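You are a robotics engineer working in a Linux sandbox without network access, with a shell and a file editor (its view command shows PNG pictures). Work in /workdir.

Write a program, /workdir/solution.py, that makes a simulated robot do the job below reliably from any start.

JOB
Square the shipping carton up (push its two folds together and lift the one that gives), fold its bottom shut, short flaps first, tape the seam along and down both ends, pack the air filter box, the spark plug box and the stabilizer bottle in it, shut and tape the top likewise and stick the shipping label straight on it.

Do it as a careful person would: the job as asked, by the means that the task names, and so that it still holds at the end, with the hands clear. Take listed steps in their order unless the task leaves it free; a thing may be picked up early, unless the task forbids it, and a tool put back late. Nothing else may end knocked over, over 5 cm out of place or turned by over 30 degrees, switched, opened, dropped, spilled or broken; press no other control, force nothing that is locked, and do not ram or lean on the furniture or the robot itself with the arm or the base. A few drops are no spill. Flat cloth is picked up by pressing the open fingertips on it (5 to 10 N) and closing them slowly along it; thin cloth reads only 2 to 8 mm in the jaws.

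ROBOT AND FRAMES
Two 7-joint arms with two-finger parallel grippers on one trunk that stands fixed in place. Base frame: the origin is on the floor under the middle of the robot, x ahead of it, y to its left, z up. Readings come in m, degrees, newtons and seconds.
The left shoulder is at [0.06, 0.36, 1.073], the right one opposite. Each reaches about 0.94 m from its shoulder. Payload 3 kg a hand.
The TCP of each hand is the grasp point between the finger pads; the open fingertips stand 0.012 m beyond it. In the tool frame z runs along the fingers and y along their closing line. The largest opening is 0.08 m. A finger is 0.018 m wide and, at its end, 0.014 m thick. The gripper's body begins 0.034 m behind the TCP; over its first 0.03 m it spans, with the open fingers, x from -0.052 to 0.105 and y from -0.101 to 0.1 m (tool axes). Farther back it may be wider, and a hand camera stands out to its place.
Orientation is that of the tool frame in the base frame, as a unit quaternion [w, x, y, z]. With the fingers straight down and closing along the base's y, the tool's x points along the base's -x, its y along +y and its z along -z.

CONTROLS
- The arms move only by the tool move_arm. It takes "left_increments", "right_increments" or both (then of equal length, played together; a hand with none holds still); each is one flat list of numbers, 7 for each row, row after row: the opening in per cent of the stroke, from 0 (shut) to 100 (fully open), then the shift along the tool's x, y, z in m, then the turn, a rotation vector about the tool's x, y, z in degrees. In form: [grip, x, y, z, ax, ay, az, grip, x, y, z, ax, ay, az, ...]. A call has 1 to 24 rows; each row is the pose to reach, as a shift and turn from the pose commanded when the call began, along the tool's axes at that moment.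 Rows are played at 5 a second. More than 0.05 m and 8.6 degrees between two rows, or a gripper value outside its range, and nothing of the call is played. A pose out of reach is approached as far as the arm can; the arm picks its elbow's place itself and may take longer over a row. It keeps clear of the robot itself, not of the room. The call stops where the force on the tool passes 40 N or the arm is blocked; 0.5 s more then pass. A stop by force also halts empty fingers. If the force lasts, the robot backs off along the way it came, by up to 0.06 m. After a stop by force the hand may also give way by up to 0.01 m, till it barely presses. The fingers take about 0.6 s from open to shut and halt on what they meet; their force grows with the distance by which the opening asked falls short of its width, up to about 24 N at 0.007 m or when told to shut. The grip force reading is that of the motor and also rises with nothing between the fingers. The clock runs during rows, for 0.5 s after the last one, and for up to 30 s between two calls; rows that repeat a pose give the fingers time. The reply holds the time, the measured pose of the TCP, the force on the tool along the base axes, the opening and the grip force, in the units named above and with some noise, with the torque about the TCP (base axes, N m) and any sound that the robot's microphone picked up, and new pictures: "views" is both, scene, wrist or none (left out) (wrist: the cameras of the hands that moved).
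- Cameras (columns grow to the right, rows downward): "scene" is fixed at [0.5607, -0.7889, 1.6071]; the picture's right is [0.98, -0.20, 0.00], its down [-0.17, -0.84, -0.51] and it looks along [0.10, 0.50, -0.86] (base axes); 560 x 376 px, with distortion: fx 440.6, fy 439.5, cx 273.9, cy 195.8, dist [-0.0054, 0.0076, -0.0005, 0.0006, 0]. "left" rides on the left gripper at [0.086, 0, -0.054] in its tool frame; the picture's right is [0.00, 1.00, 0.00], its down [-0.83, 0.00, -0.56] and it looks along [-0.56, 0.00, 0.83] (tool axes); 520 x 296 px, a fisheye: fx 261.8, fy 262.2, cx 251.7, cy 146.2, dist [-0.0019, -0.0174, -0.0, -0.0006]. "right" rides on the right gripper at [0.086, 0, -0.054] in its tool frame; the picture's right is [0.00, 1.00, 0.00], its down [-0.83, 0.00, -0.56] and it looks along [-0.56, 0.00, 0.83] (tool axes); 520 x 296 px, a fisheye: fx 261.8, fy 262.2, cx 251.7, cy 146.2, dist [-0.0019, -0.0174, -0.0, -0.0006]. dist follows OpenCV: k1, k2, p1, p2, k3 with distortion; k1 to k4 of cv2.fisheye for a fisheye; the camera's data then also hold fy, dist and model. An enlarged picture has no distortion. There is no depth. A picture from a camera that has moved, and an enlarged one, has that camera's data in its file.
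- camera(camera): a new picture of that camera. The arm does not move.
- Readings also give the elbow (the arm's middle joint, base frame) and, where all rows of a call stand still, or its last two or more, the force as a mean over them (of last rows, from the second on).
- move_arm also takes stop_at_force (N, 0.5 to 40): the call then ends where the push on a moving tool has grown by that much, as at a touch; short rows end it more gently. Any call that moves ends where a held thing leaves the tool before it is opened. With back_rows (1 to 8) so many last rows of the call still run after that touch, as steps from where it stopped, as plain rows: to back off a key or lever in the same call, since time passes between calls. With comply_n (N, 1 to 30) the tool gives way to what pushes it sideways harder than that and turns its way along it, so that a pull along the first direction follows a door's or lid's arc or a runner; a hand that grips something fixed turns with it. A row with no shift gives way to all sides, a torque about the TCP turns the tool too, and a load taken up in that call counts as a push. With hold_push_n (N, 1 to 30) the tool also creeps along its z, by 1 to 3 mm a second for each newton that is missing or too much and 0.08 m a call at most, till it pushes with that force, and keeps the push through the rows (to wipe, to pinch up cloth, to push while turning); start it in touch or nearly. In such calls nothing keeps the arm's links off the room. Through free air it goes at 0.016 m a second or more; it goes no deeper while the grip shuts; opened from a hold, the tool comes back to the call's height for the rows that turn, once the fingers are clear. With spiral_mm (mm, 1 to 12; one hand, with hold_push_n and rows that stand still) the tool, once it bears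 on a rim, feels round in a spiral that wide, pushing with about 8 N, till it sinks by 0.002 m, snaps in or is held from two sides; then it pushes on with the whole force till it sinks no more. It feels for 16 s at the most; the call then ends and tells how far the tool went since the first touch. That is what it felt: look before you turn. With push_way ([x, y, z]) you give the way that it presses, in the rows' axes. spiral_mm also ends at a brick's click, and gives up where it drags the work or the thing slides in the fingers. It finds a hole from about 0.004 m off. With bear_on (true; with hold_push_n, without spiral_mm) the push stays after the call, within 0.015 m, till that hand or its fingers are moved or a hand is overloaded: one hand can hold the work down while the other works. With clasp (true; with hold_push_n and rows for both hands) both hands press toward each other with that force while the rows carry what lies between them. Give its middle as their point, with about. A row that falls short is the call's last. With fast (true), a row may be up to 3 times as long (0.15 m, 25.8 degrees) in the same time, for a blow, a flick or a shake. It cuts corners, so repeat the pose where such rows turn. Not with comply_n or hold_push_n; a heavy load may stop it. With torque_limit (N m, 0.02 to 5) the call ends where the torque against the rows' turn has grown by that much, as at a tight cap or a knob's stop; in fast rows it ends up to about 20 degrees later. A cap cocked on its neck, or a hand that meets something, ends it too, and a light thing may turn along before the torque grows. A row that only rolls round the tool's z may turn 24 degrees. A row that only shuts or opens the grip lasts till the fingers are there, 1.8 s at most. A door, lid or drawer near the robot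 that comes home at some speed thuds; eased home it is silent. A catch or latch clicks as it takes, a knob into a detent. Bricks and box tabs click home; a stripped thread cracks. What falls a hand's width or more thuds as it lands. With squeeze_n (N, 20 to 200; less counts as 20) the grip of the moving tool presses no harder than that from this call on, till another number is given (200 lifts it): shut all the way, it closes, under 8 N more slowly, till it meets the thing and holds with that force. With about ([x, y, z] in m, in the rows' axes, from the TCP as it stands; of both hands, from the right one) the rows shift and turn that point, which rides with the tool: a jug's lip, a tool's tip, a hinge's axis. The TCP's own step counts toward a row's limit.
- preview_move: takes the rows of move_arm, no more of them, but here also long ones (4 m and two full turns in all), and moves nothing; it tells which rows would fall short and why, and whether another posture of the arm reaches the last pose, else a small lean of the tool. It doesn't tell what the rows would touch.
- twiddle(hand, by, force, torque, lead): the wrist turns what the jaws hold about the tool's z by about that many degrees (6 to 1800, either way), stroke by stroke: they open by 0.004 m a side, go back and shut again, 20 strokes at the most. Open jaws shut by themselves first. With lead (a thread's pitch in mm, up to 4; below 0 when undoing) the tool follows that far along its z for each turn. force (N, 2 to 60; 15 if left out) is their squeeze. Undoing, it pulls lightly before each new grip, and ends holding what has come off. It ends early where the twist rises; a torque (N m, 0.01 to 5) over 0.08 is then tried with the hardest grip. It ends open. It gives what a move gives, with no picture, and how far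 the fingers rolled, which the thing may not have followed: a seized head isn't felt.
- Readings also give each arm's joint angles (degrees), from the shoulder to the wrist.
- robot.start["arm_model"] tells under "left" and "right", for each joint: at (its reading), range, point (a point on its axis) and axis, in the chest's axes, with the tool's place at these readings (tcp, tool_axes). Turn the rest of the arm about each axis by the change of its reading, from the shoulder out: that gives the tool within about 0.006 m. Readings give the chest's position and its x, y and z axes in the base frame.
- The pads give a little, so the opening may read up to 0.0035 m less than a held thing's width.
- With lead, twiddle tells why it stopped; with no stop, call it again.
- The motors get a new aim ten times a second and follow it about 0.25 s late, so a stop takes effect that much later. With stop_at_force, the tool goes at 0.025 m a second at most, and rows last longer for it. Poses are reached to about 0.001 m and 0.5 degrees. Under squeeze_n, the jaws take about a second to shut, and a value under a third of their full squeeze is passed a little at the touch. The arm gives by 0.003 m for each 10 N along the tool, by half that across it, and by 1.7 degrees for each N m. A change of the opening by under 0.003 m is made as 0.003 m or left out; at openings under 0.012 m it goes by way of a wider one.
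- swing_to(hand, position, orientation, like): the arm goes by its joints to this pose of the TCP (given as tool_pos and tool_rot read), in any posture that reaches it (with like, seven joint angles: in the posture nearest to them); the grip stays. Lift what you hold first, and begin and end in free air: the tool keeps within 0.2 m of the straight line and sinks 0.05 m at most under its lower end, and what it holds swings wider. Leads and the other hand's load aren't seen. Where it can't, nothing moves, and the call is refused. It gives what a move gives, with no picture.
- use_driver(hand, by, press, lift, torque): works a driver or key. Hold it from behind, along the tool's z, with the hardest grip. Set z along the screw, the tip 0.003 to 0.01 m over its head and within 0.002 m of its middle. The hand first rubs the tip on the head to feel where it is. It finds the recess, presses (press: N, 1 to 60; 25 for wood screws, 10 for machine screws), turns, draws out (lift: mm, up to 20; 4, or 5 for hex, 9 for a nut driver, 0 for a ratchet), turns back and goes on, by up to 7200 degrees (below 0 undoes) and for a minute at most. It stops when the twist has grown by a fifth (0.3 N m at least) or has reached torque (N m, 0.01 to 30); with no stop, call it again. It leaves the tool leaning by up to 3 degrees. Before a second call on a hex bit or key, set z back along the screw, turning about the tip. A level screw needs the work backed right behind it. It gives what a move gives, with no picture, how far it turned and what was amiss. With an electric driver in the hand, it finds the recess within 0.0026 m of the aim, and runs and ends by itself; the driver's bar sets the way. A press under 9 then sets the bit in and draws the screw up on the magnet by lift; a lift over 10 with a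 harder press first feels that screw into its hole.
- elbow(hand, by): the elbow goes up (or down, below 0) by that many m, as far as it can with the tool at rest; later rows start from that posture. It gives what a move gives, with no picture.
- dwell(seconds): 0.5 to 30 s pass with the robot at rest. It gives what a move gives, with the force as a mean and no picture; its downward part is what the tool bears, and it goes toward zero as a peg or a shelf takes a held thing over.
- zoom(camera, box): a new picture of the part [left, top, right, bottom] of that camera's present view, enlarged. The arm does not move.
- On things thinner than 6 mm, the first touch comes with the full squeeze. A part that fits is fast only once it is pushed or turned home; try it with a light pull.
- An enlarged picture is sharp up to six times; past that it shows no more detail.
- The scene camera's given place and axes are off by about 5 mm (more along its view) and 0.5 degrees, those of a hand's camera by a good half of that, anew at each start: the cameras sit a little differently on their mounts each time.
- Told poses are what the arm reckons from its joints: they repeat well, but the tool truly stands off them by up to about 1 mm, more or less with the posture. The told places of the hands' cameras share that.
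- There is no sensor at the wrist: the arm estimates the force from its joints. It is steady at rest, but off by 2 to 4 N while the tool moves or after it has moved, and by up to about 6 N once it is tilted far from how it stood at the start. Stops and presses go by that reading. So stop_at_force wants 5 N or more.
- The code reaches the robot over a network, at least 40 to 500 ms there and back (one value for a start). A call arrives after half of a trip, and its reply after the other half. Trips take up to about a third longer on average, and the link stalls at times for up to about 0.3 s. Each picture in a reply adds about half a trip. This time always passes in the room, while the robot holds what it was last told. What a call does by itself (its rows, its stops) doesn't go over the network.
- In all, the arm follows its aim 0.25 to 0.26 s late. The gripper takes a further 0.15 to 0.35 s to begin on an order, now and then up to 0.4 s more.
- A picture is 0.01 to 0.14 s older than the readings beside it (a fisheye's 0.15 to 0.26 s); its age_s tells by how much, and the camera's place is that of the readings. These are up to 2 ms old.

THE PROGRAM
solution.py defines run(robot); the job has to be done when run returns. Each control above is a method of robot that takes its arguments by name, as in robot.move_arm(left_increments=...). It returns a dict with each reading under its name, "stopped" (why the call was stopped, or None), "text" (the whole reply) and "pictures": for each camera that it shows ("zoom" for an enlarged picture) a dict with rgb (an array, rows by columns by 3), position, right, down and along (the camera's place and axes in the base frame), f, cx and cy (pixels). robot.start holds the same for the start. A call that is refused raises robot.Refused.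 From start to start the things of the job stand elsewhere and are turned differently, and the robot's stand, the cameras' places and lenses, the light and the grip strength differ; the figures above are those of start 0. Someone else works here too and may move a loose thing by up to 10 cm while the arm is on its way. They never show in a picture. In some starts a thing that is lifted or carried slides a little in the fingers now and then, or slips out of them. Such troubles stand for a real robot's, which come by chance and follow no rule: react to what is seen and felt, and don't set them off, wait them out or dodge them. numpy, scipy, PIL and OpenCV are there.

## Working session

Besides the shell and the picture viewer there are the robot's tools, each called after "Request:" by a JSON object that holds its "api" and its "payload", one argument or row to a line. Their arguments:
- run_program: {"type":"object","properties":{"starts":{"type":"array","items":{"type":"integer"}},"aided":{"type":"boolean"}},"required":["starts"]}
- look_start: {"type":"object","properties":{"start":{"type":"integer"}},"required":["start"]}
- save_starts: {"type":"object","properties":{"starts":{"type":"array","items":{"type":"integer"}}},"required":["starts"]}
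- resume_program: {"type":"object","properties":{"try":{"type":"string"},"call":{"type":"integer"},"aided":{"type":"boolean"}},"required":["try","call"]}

Start 0 reads:
clock: 0.0
left_tool_pos: [0.4836, 0.0416, 1.0079]
left_tool_rot: [0.0, 0.0, 1.0, 0.0]
left_ft_force: [0.0, 0.0, 0.0]
left_ft_torque: [0.0, 0.0, 0.0]
left_finger_gap: 0.08
left_grasp_force: 0.2
left_joint angles: [29.5, 1.2, 7.5, 127.0, -0.2, 51.9, 37.1]
left_elbow: [0.1321, 0.307, 1.387]
right_tool_pos: [0.5044, -0.4525, 1.0916]
right_tool_rot: [0.0, 0.0, 1.0, 0.0]
right_ft_force: [0.0, 0.0, 0.0]
right_ft_torque: [0.0, 0.0, 0.0]
right_finger_gap: 0.08
right_grasp_force: 0.0
right_joint angles: [-12.3, -17.0, 0.5, 134.0, 0.2, 63.0, -11.9]
right_elbow: [0.0471, -0.3561, 1.399]
chest position: [0.0, 0.0, 1.0728]
chest axes: [[1.0, 0.0, 0.0], [0.0, 1.0, 0.0], [0.0, 0.0, 1.0]]
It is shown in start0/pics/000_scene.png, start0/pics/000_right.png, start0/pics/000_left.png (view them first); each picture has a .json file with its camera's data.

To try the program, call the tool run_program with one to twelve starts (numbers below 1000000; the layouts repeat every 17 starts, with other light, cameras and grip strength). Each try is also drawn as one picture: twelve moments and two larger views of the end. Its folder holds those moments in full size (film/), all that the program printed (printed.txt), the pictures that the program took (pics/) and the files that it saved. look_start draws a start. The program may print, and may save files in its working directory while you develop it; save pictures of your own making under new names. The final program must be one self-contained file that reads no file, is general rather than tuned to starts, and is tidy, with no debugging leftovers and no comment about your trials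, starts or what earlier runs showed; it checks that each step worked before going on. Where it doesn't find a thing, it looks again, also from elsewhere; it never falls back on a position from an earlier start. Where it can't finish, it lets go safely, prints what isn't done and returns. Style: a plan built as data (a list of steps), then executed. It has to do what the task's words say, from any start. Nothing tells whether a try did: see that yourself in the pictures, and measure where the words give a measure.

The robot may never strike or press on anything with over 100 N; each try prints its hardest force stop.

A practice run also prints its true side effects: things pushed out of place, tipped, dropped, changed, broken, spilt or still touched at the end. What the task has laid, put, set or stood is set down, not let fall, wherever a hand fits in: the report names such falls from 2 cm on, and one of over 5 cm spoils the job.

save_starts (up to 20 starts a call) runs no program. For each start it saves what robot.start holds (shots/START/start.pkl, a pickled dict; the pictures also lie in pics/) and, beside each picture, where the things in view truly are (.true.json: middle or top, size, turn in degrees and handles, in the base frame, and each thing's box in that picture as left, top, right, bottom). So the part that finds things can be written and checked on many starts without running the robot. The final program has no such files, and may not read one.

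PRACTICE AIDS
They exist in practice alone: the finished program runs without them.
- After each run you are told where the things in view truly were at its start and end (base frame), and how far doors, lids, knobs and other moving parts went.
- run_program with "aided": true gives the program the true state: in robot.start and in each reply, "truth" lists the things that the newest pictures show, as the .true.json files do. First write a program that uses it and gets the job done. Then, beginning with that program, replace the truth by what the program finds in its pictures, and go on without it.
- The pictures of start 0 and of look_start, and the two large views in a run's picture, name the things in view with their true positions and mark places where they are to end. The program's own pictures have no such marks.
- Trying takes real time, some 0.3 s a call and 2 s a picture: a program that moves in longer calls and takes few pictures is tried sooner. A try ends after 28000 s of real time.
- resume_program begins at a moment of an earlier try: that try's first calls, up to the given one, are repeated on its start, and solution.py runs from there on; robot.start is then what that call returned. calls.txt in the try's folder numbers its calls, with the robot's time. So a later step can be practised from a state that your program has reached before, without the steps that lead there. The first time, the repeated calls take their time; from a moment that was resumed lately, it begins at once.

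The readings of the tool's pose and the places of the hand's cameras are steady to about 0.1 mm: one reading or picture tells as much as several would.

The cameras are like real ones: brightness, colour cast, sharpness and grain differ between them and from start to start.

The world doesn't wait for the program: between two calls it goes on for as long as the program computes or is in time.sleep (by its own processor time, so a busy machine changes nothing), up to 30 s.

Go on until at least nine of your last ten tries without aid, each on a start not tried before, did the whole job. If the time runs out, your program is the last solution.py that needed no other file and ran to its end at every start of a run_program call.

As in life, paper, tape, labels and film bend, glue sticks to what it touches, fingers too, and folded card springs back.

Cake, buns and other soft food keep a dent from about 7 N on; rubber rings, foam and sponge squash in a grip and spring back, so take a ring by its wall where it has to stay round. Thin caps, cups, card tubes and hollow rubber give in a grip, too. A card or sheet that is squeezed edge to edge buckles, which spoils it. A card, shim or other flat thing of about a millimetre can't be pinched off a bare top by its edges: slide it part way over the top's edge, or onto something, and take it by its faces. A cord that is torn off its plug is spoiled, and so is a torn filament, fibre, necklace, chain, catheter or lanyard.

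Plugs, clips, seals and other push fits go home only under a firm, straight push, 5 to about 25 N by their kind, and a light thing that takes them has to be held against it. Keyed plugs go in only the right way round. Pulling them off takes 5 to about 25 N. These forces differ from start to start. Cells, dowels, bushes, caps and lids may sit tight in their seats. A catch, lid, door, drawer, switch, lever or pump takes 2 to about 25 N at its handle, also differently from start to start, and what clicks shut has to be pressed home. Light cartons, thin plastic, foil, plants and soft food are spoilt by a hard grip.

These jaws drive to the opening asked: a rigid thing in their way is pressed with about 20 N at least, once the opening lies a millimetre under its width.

```bash
cd /workdir; ls -laR . | head -50; cat start0/pics/*.json; nproc; free -g; python3 -c "import numpy, scipy, cv2, PIL; print(numpy.__version__, scipy.__version__, cv2.__version__, PIL.__version__)"; python3 --version
```

```text
.:
total 16
drwxr-xr-x  4 agent agent 4096 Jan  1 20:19 .
drwxr-xr-x 22 root  root  4096 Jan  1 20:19 ..
drwxr-xr-x  2 agent agent 4096 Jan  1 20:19 pics
drwxr-xr-x  3 agent agent 4096 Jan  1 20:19 start0

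./pics:
total 8
drwxr-xr-x 2 agent agent 4096 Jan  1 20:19 .
drwxr-xr-x 4 agent agent 4096 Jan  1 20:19 ..

./start0:
total 12
drwxr-xr-x 3 agent agent 4096 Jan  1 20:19 .
drwxr-xr-x 4 agent agent 4096 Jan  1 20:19 ..
drwxr-xr-x 2 agent agent 4096 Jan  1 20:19 pics

./start0/pics:
total 864
drwxr-xr-x 2 agent agent   4096 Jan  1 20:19 .
drwxr-xr-x 3 agent agent   4096 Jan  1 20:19 ..
-rw-r--r-- 1 agent agent    270 Jan  1  1970 000_left.json
-rw-r--r-- 1 agent agent 261495 Jan  1  1970 000_left.png
-rw-r--r-- 1 agent agent    273 Jan  1  1970 000_right.json
-rw-r--r-- 1 agent agent 248554 Jan  1  1970 000_right.png
-rw-r--r-- 1 agent agent    278 Jan  1  1970 000_scene.json
-rw-r--r-- 1 agent agent 349360 Jan  1  1970 000_scene.png
{"position": [0.3984, 0.0419, 1.0618], "right": [-0.0019, 1.0, 0.002], "down": [0.8268, 0.0004, 0.5624], "along": [0.5624, 0.0027, -0.8268], "f": 261.8, "cx": 251.7, "cy": 146.2, "fy": 262.2, "dist": [-0.0019, -0.0174, -0.0, -0.0006], "model": "fisheye", "age_s": 0.219}{"position": [0.4175, -0.4516, 1.1454], "right": [-0.0012, 1.0, 0.0024], "down": [0.8269, -0.0003, 0.5624], "along": [0.5624, 0.0028, -0.8269], "f": 261.8, "cx": 251.7, "cy": 146.2, "fy": 262.2, "dist": [-0.0019, -0.0174, -0.0, -0.0006], "model": "fisheye", "age_s": 0.188}{"position": [0.5607, -0.7889, 1.6071], "right": [0.9792, -0.2028, 0.0], "down": [-0.1746, -0.8433, -0.5083], "along": [0.1031, 0.4977, -0.8612], "f": 440.6, "cx": 273.9, "cy": 195.8, "fy": 439.5, "dist": [-0.0054, 0.0076, -0.0005, 0.0006, 0], "model": "radial", "age_s": 0.087}2
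               total        used        free      shared  buff/cache   available
Mem:               3           0           3           0           0           3
Swap:              0           0           0
2.3.5 1.16.1 4.12.0 12.3.0
Python 3.13.15
```

View /workdir/start0/pics/000_scene.png

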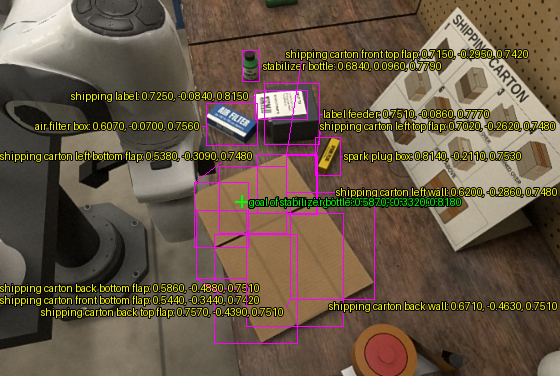

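View /workdir/start0/pics/000_right.png

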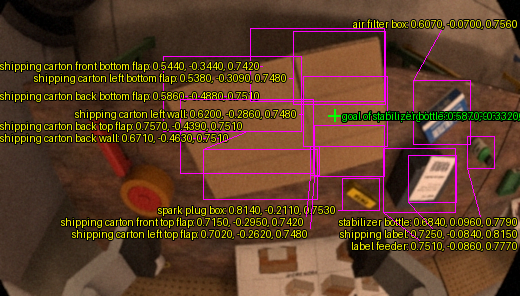

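View /workdir/start0/pics/000_left.png

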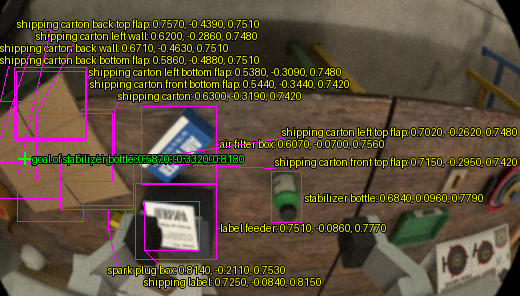

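Request:
{"api": "save_starts", "payload": {
  "starts": [0,1,2,3,4,5,6,7,8,9,10,11,12,13,14,15,16]
}}

```text
shots/0: start.pkl, pics/000_scene.true.json, pics/000_right.true.json, pics/000_left.true.json
shots/1: start.pkl, pics/000_scene.true.json, pics/000_right.true.json, pics/000_left.true.json
shots/2: start.pkl, pics/000_scene.true.json, pics/000_right.true.json, pics/000_left.true.json
shots/3: start.pkl, pics/000_scene.true.json, pics/000_right.true.json, pics/000_left.true.json
shots/4: start.pkl, pics/000_scene.true.json, pics/000_right.true.json, pics/000_left.true.json
shots/5: start.pkl, pics/000_scene.true.json, pics/000_right.true.json, pics/000_left.true.json
shots/6: start.pkl, pics/000_scene.true.json, pics/000_right.true.json, pics/000_left.true.json
shots/7: start.pkl, pics/000_scene.true.json, pics/000_right.true.json, pics/000_left.true.json
shots/8: start.pkl, pics/000_scene.true.json, pics/000_right.true.json, pics/000_left.true.json
shots/9: start.pkl, pics/000_scene.true.json, pics/000_right.true.json, pics/000_left.true.json
shots/10: start.pkl, pics/000_scene.true.json, pics/000_right.true.json, pics/000_left.true.json
shots/11: start.pkl, pics/000_scene.true.json, pics/000_right.true.json, pics/000_left.true.json
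shots/12: start.pkl, pics/000_scene.true.json, pics/000_right.true.json, pics/000_left.true.json
shots/13: start.pkl, pics/000_scene.true.json, pics/000_right.true.json, pics/000_left.true.json
shots/14: start.pkl, pics/000_scene.true.json, pics/000_right.true.json, pics/000_left.true.json
shots/15: start.pkl, pics/000_scene.true.json, pics/000_right.true.json, pics/000_left.true.json
shots/16: start.pkl, pics/000_scene.true.json, pics/000_right.true.json, pics/000_left.true.json
```

```bash
cd /workdir; ls -R shots/0; python3 - <<'E'
import json,pickle
for c in ['scene','right','left']:
    d=json.load(open(f'shots/0/pics/000_{c}.true.json'))
    print(c)
    for t in (d if isinstance(d,list) else d.items()): print('  ',t)
s=pickle.load(open('shots/0/start.pkl','rb'))
for k,v in s.items():
    if k=='pictures':
        for c,p in v.items(): print(c,{a:(b if a!='rgb' else b.shape) for a,b in p.items()})
    else: print(k,':',v)
E
```

```text
shots/0:
pics
start.pkl

shots/0/pics:
000_left.json
000_left.png
000_left.true.json
000_right.json
000_right.png
000_right.true.json
000_scene.json
000_scene.png
000_scene.true.json
scene
   ('time_s', 0.0)
   ('things', [{'name': 'shipping carton', 'centre': [0.63, -0.319, 0.742], 'size': [0.22, 0.101, 0.004], 'yaw': -74.0, 'tilt': 0, 'foot_top_z': [0.74, 0.743]}, {'name': 'air filter box', 'centre': [0.607, -0.07, 0.756], 'size': [0.115, 0.054, 0.032], 'yaw': -45.0, 'tilt': 0, 'foot_top_z': [0.74, 0.772], 'box': [206, 103, 257, 145]}, {'name': 'shipping carton inside', 'top': [0.587, -0.332, 0.818], 'size': [0.208, 0.138], 'yaw': -74.0}, {'name': 'spark plug box', 'centre': [0.814, -0.211, 0.753], 'size': [0.09, 0.026, 0.026], 'yaw': -126.0, 'tilt': 0, 'foot_top_z': [0.74, 0.766], 'box': [315, 137, 340, 175]}, {'name': 'stabilizer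 bottle', 'centre': [0.684, 0.096, 0.779], 'size': [0.042, 0.042, 0.079], 'yaw': -14.0, 'tilt': 0, 'foot_top_z': [0.74, 0.819], 'box': [242, 50, 259, 81]}, {'name': 'shipping label', 'centre': [0.725, -0.084, 0.815], 'size': [0.076, 0.114, 0.0], 'yaw': -94.0, 'tilt': 0, 'foot_top_z': [0.814, 0.816], 'box': [255, 90, 307, 119]}, {'name': 'shipping carton back bottom flap', 'centre': [0.586, -0.488, 0.751], 'handles': [[0.567, -0.531, 0.751]], 'moves': 'turns', 'axis': [0.28, -0.96, 0.0], 'pivot': [0.623, -0.477, 0.751], 'now': 0.0, 'shut_open': [90.0, 0.0], 'box': [214, 234, 297, 343]}, {'name': 'shipping carton front bottom flap', 'centre': [0.544, -0.344, 0.742], 'handles': [[0.506, -0.318, 0.742]], 'moves': 'turns', 'axis': [-0.28, 0.96, 0.0], 'pivot': [0.581, -0.333, 0.742], 'now': 0.0, 'shut_open': [90.0, 0.0], 'box': [196, 210, 246, 278]}, {'name': 'shipping carton left bottom flap', 'centre': [0.538, -0.309, 0.748], 'handles': [[0.516, -0.34, 0.749]], 'moves': 'turns', 'axis': [0.28, -0.96, 0.03], 'pivot': [0.575, -0.299, 0.748], 'now': 0.0, 'shut_open': [90.0, 0.0], 'box': [194, 182, 248, 247]}, {'name': 'label feeder', 'centre': [0.751, -0.086, 0.777], 'size': [0.12, 0.118, 0.075], 'yaw': -94.0, 'tilt': 0, 'foot_top_z': [0.74, 0.815], 'box': [264, 83, 319, 144]}, {'name': 'shipping carton back wall', 'centre': [0.671, -0.463, 0.751], 'moves': 'turns', 'axis': [-0.96, -0.28, 0.0], 'pivot': [0.702, -0.569, 0.749], 'now': 178.0, 'shut_open': [90.0, 0.0], 'box': [246, 213, 343, 326]}, {'name': 'shipping carton left wall', 'centre': [0.62, -0.286, 0.748], 'moves': 'turns', 'axis': [-0.96, -0.28, 0.0], 'pivot': [0.641, -0.358, 0.749], 'now': 2.0, 'shut_open': [90.0, 0.0], 'box': [219, 166, 286, 233]}, {'name': 'shipping carton back top flap', 'centre': [0.757, -0.439,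 0.751], 'handles': [[0.785, -0.43, 0.751]], 'moves': 'turns', 'axis': [-0.28, 0.96, 0.0], 'pivot': [0.72, -0.449, 0.751], 'now': 0.0, 'shut_open': [90.0, 0.0], 'box': [290, 201, 374, 299]}, {'name': 'shipping carton front top flap', 'centre': [0.715, -0.295, 0.742], 'handles': [[0.744, -0.286, 0.742]], 'moves': 'turns', 'axis': [0.28, -0.96, 0.0], 'pivot': [0.678, -0.305, 0.742], 'now': 0.0, 'shut_open': [90.0, 0.0], 'box': [286, 155, 317, 214]}, {'name': 'shipping carton left top flap', 'centre': [0.702, -0.262, 0.748], 'handles': [[0.73, -0.254, 0.748]], 'moves': 'turns', 'axis': [-0.28, 0.96, -0.03], 'pivot': [0.665, -0.273, 0.748], 'now': 0.0, 'shut_open': [90.0, 0.0], 'box': [257, 154, 316, 213]}])
right
   ('time_s', 0.0)
   ('things', [{'name': 'shipping carton', 'centre': [0.63, -0.319, 0.742], 'size': [0.22, 0.101, 0.004], 'yaw': -74.0, 'tilt': 0, 'foot_top_z': [0.74, 0.743]}, {'name': 'air filter box', 'centre': [0.607, -0.07, 0.756], 'size': [0.115, 0.054, 0.032], 'yaw': -45.0, 'tilt': 0, 'foot_top_z': [0.74, 0.772], 'box': [413, 80, 470, 144]}, {'name': 'shipping carton inside', 'top': [0.587, -0.332, 0.818], 'size': [0.208, 0.138], 'yaw': -74.0}, {'name': 'spark plug box', 'centre': [0.814, -0.211, 0.753], 'size': [0.09, 0.026, 0.026], 'yaw': -126.0, 'tilt': 0, 'foot_top_z': [0.74, 0.766], 'box': [342, 178, 379, 210]}, {'name': 'stabilizer bottle', 'centre': [0.684, 0.096, 0.779], 'size': [0.042, 0.042, 0.079], 'yaw': -14.0, 'tilt': 0, 'foot_top_z': [0.74, 0.819], 'box': [467, 136, 494, 168]}, {'name': 'shipping label', 'centre': [0.725, -0.084, 0.815], 'size': [0.076, 0.114, 0.0], 'yaw': -94.0, 'tilt': 0, 'foot_top_z': [0.814, 0.816], 'box': [408, 155, 456, 202]}, {'name': 'shipping carton back bottom flap', 'centre': [0.586, -0.488, 0.751], 'handles': [[0.567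, -0.531, 0.751]], 'moves': 'turns', 'axis': [0.28, -0.96, 0.0], 'pivot': [0.623, -0.477, 0.751], 'now': 0.0, 'shut_open': [90.0, 0.0], 'box': [163, 56, 301, 131]}, {'name': 'shipping carton front bottom flap', 'centre': [0.544, -0.344, 0.742], 'handles': [[0.506, -0.318, 0.742]], 'moves': 'turns', 'axis': [-0.28, 0.96, 0.0], 'pivot': [0.581, -0.333, 0.742], 'now': 0.0, 'shut_open': [90.0, 0.0], 'box': [250, 28, 384, 101]}, {'name': 'shipping carton left bottom flap', 'centre': [0.538, -0.309, 0.748], 'handles': [[0.516, -0.34, 0.749]], 'moves': 'turns', 'axis': [0.28, -0.96, 0.03], 'pivot': [0.575, -0.299, 0.748], 'now': 0.0, 'shut_open': [90.0, 0.0], 'box': [293, 31, 385, 104]}, {'name': 'label feeder', 'centre': [0.751, -0.086, 0.777], 'size': [0.12, 0.118, 0.075], 'yaw': -94.0, 'tilt': 0, 'foot_top_z': [0.74, 0.815], 'box': [383, 148, 455, 212]}, {'name': 'shipping carton back wall', 'centre': [0.671, -0.463, 0.751], 'moves': 'turns', 'axis': [-0.96, -0.28, 0.0], 'pivot': [0.702, -0.569, 0.749], 'now': 178.0, 'shut_open': [90.0, 0.0], 'box': [180, 99, 313, 173]}, {'name': 'shipping carton left wall', 'centre': [0.62, -0.286, 0.748], 'moves': 'turns', 'axis': [-0.96, -0.28, 0.0], 'pivot': [0.641, -0.358, 0.749], 'now': 2.0, 'shut_open': [90.0, 0.0], 'box': [303, 76, 387, 146]}, {'name': 'shipping carton back top flap', 'centre': [0.757, -0.439, 0.751], 'handles': [[0.785, -0.43, 0.751]], 'moves': 'turns', 'axis': [-0.28, 0.96, 0.0], 'pivot': [0.72, -0.449, 0.751], 'now': 0.0, 'shut_open': [90.0, 0.0], 'box': [203, 149, 317, 199]}, {'name': 'shipping carton front top flap', 'centre': [0.715, -0.295, 0.742], 'handles': [[0.744, -0.286, 0.742]], 'moves': 'turns', 'axis': [0.28, -0.96, 0.0], 'pivot': [0.678, -0.305, 0.742], 'now': 0.0, 'shut_open': [90.0, 0.0], 'box': [310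, 146, 319, 175]}, {'name': 'shipping carton left top flap', 'centre': [0.702, -0.262, 0.748], 'handles': [[0.73, -0.254, 0.748]], 'moves': 'turns', 'axis': [-0.28, 0.96, -0.03], 'pivot': [0.665, -0.273, 0.748], 'now': 0.0, 'shut_open': [90.0, 0.0], 'box': [314, 125, 384, 176]}])
left
   ('time_s', 0.0)
   ('things', [{'name': 'shipping carton', 'centre': [0.63, -0.319, 0.742], 'size': [0.22, 0.101, 0.004], 'yaw': -74.0, 'tilt': 0, 'foot_top_z': [0.74, 0.743], 'box': [81, 109, 114, 163]}, {'name': 'air filter box', 'centre': [0.607, -0.07, 0.756], 'size': [0.115, 0.054, 0.032], 'yaw': -45.0, 'tilt': 0, 'foot_top_z': [0.74, 0.772], 'box': [141, 106, 216, 184]}, {'name': 'shipping carton inside', 'top': [0.587, -0.332, 0.818], 'size': [0.208, 0.138], 'yaw': -74.0}, {'name': 'spark plug box', 'centre': [0.814, -0.211, 0.753], 'size': [0.09, 0.026, 0.026], 'yaw': -126.0, 'tilt': 0, 'foot_top_z': [0.74, 0.766], 'box': [108, 209, 125, 229]}, {'name': 'stabilizer bottle', 'centre': [0.684, 0.096, 0.779], 'size': [0.042, 0.042, 0.079], 'yaw': -14.0, 'tilt': 0, 'foot_top_z': [0.74, 0.819], 'box': [271, 171, 301, 222]}, {'name': 'shipping label', 'centre': [0.725, -0.084, 0.815], 'size': [0.076, 0.114, 0.0], 'yaw': -94.0, 'tilt': 0, 'foot_top_z': [0.814, 0.816], 'box': [144, 201, 199, 250]}, {'name': 'shipping carton back bottom flap', 'centre': [0.586, -0.488, 0.751], 'handles': [[0.567, -0.531, 0.751]], 'moves': 'turns', 'axis': [0.28, -0.96, 0.0], 'pivot': [0.623, -0.477, 0.751], 'now': 0.0, 'shut_open': [90.0, 0.0], 'box': [-18, 101, 35, 162]}, {'name': 'shipping carton front bottom flap', 'centre': [0.544, -0.344, 0.742], 'handles': [[0.506, -0.318, 0.742]], 'moves': 'turns', 'axis': [-0.28, 0.96, 0.0], 'pivot': [0.581, -0.333, 0.742], 'now': 0.0, 'shut_open': [90.0, 0.0], 'box':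 [14, 67, 86, 138]}, {'name': 'shipping carton left bottom flap', 'centre': [0.538, -0.309, 0.748], 'handles': [[0.516, -0.34, 0.749]], 'moves': 'turns', 'axis': [0.28, -0.96, 0.03], 'pivot': [0.575, -0.299, 0.748], 'now': 0.0, 'shut_open': [90.0, 0.0], 'box': [16, 71, 85, 140]}, {'name': 'label feeder', 'centre': [0.751, -0.086, 0.777], 'size': [0.12, 0.118, 0.075], 'yaw': -94.0, 'tilt': 0, 'foot_top_z': [0.74, 0.815], 'box': [135, 183, 216, 259]}, {'name': 'shipping carton back wall', 'centre': [0.671, -0.463, 0.751], 'moves': 'turns', 'axis': [-0.96, -0.28, 0.0], 'pivot': [0.702, -0.569, 0.749], 'now': 178.0, 'shut_open': [90.0, 0.0], 'box': [-4, 137, 63, 198]}, {'name': 'shipping carton left wall', 'centre': [0.62, -0.286, 0.748], 'moves': 'turns', 'axis': [-0.96, -0.28, 0.0], 'pivot': [0.641, -0.358, 0.749], 'now': 2.0, 'shut_open': [90.0, 0.0], 'box': [36, 113, 112, 181]}, {'name': 'shipping carton back top flap', 'centre': [0.757, -0.439, 0.751], 'handles': [[0.785, -0.43, 0.751]], 'moves': 'turns', 'axis': [-0.28, 0.96, 0.0], 'pivot': [0.72, -0.449, 0.751], 'now': 0.0, 'shut_open': [90.0, 0.0], 'box': [17, 175, 83, 221]}, {'name': 'shipping carton front top flap', 'centre': [0.715, -0.295, 0.742], 'handles': [[0.744, -0.286, 0.742]], 'moves': 'turns', 'axis': [0.28, -0.96, 0.0], 'pivot': [0.678, -0.305, 0.742], 'now': 0.0, 'shut_open': [90.0, 0.0], 'box': [60, 161, 133, 205]}, {'name': 'shipping carton left top flap', 'centre': [0.702, -0.262, 0.748], 'handles': [[0.73, -0.254, 0.748]], 'moves': 'turns', 'axis': [-0.28, 0.96, -0.03], 'pivot': [0.665, -0.273, 0.748], 'now': 0.0, 'shut_open': [90.0, 0.0], 'box': [60, 160, 133, 209]}])
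stopped : None
text : clock: 0.0
left_tool_pos: [0.4836, 0.0416, 1.0079]
left_tool_rot: [0.0, 0.0, 1.0, 0.0]
left_ft_force: [0.0, 0.0, 0.0]
left_ft_torque: [0.0, 0.0, 0.0]
left_finger_gap: 0.08
left_grasp_force: 0.2
left_joint angles: [29.5, 1.2, 7.5, 127.0, -0.2, 51.9, 37.1]
left_elbow: [0.1321, 0.307, 1.387]
right_tool_pos: [0.5044, -0.4525, 1.0916]
right_tool_rot: [0.0, 0.0, 1.0, 0.0]
right_ft_force: [0.0, 0.0, 0.0]
right_ft_torque: [0.0, 0.0, 0.0]
right_finger_gap: 0.08
right_grasp_force: 0.0
right_joint angles: [-12.3, -17.0, 0.5, 134.0, 0.2, 63.0, -11.9]
right_elbow: [0.0471, -0.3561, 1.399]
chest position: [0.0, 0.0, 1.0728]
chest axes: [[1.0, 0.0, 0.0], [0.0, 1.0, 0.0], [0.0, 0.0, 1.0]]
clock : 0.0
left_tool_pos : [0.4836, 0.0416, 1.0079]
left_tool_rot : [0.0, 0.0, 1.0, 0.0]
left_ft_force : [0.0, 0.0, 0.0]
left_ft_torque : [0.0, 0.0, 0.0]
left_finger_gap : 0.08
left_grasp_force : 0.2
left_joint angles : [29.5, 1.2, 7.5, 127.0, -0.2, 51.9, 37.1]
left_elbow : [0.1321, 0.307, 1.387]
right_tool_pos : [0.5044, -0.4525, 1.0916]
right_tool_rot : [0.0, 0.0, 1.0, 0.0]
right_ft_force : [0.0, 0.0, 0.0]
right_ft_torque : [0.0, 0.0, 0.0]
right_finger_gap : 0.08
right_grasp_force : 0.0
right_joint angles : [-12.3, -17.0, 0.5, 134.0, 0.2, 63.0, -11.9]
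right_elbow : [0.0471, -0.3561, 1.399]
chest position : [0.0, 0.0, 1.0728]
chest axes : [[1.0, 0.0, 0.0], [0.0, 1.0, 0.0], [0.0, 0.0, 1.0]]
scene {'position': array([ 0.5607, -0.7889,  1.6071]), 'right': array([ 0.9792, -0.2028,  0.    ]), 'down': array([-0.1746, -0.8433, -0.5083]), 'along': array([ 0.1031,  0.4977, -0.8612]), 'f': 440.6, 'cx': 273.9, 'cy': 195.8, 'fy': 439.5, 'dist': array([-0.0054,  0.0076, -0.0005,  0.0006,  0.    ]), 'model': 'radial', 'age_s': 0.087, 'rgb': (376, 560, 3)}
right {'position': array([ 0.4175, -0.4516,  1.1454]), 'right': array([-0.0012,  1.    ,  0.0024]), 'down': array([ 8.269e-01, -3.000e-04,  5.624e-01]), 'along': array([ 0.5624,  0.0028, -0.8269]), 'f': 261.8, 'cx': 251.7, 'cy': 146.2, 'fy': 262.2, 'dist': array([-0.0019, -0.0174, -0.    , -0.0006]), 'model': 'fisheye', 'age_s': 0.188, 'rgb': (296, 520, 3)}
left {'position': array([0.3984, 0.0419, 1.0618]), 'right': array([-0.0019,  1.    ,  0.002 ]), 'down': array([8.268e-01, 4.000e-04, 5.624e-01]), 'along': array([ 0.5624,  0.0027, -0.8268]), 'f': 261.8, 'cx': 251.7, 'cy': 146.2, 'fy': 262.2, 'dist': array([-0.0019, -0.0174, -0.    , -0.0006]), 'model': 'fisheye', 'age_s': 0.219, 'rgb': (296, 520, 3)}
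arm_model : {'left': {'at': [29.52, 1.18, 7.45, 126.98, -0.2, 51.85, 37.1], 'range': [[-164.0, 164.0], [-99.0, 99.0], [-164.0, 164.0], [6.0, 174.0], [-164.0, 164.0], [-33.0, 179.0], [-209.0, 119.0]], 'point': [[0.06, 0.36, 0.0], [0.06, 0.36, 0.0], [0.0657, 0.3568, 0.3159], [0.1316, 0.3072, 0.3142], [0.4133, 0.0946, 0.1419], [0.4133, 0.0946, 0.1419], [0.4835, 0.0415, 0.0349]], 'axis': [[0.0, 0.0, -1.0], [0.4927, 0.8702, 0.0], [-0.0179, 0.0101, -0.9998], [0.6013, 0.799, -0.0027], [-0.6273, 0.4742, 0.6177], [0.6031, 0.7977, 0.0001], [0.0, -0.0001, 1.0]], 'slides': [False, False, False, False, False, False, False], 'tcp': [0.4835, 0.0415, -0.0651], 'tool_axes': [[-1.0, -0.0002, 0.0], [-0.0002, 1.0, 0.0001], [0.0, 0.0001, -1.0]]}, 'right': {'at': [-12.3, -17.02, 0.52, 134.0, 0.2, 63.02, -11.89], 'range': [[-164.0, 164.0], [-99.0, 99.0], [-164.0, 164.0], [6.0, 174.0], [-164.0, 164.0], [-33.0, 179.0], [-209.0, 119.0]], 'point': [[0.06, -0.36, 0.0], [0.06, -0.36, 0.0], [-0.0304, -0.3403, 0.3022], [0.0469, -0.3564, 0.3263], [0.4184, -0.4343, 0.2256], [0.4184, -0.4343, 0.2256], [0.5045, -0.4524, 0.1186]], 'axis': [[0.0, 0.0, 1.0], [0.2131, 0.977, 0.0], [-0.286, 0.0624, 0.9562], [0.2047, 0.9788, -0.0026], [0.872, -0.1836, -0.4538], [0.2062, 0.9785, 0.0005], [-0.0001, 0.0005, -1.0]], 'slides': [False, False, False, False, False, False, False], 'tcp': [0.5045, -0.4524, 0.0186], 'tool_axes': [[-1.0, 0.0002, 0.0001], [0.0002, 1.0, 0.0005], [-0.0001, 0.0005, -1.0]]}}
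```

```bash
cd /workdir; mkdir -p v; python3 - <<'E'
import cv2,numpy as np
im=cv2.imread('shots/0/pics/000_scene.png'); cv2.imwrite('v/a.png',cv2.resize(im,None,fx=2.5,fy=2.5,interpolation=cv2.INTER_CUBIC))
ims=[cv2.imread(f'shots/{i}/pics/000_scene.png') for i in range(17)]+[np.zeros_like(im)]
for k in range(2):
    cv2.imwrite(f'v/m{k}.png',np.vstack([np.hstack(ims[k*9+r*3:k*9+r*3+3]) for r in range(3)]))
im=cv2.imread('shots/0/pics/000_right.png'); cv2.imwrite('v/b.png',cv2.resize(im,None,fx=2.5,fy=2.5,interpolation=cv2.INTER_CUBIC))
E
```

```text
(no output)
```

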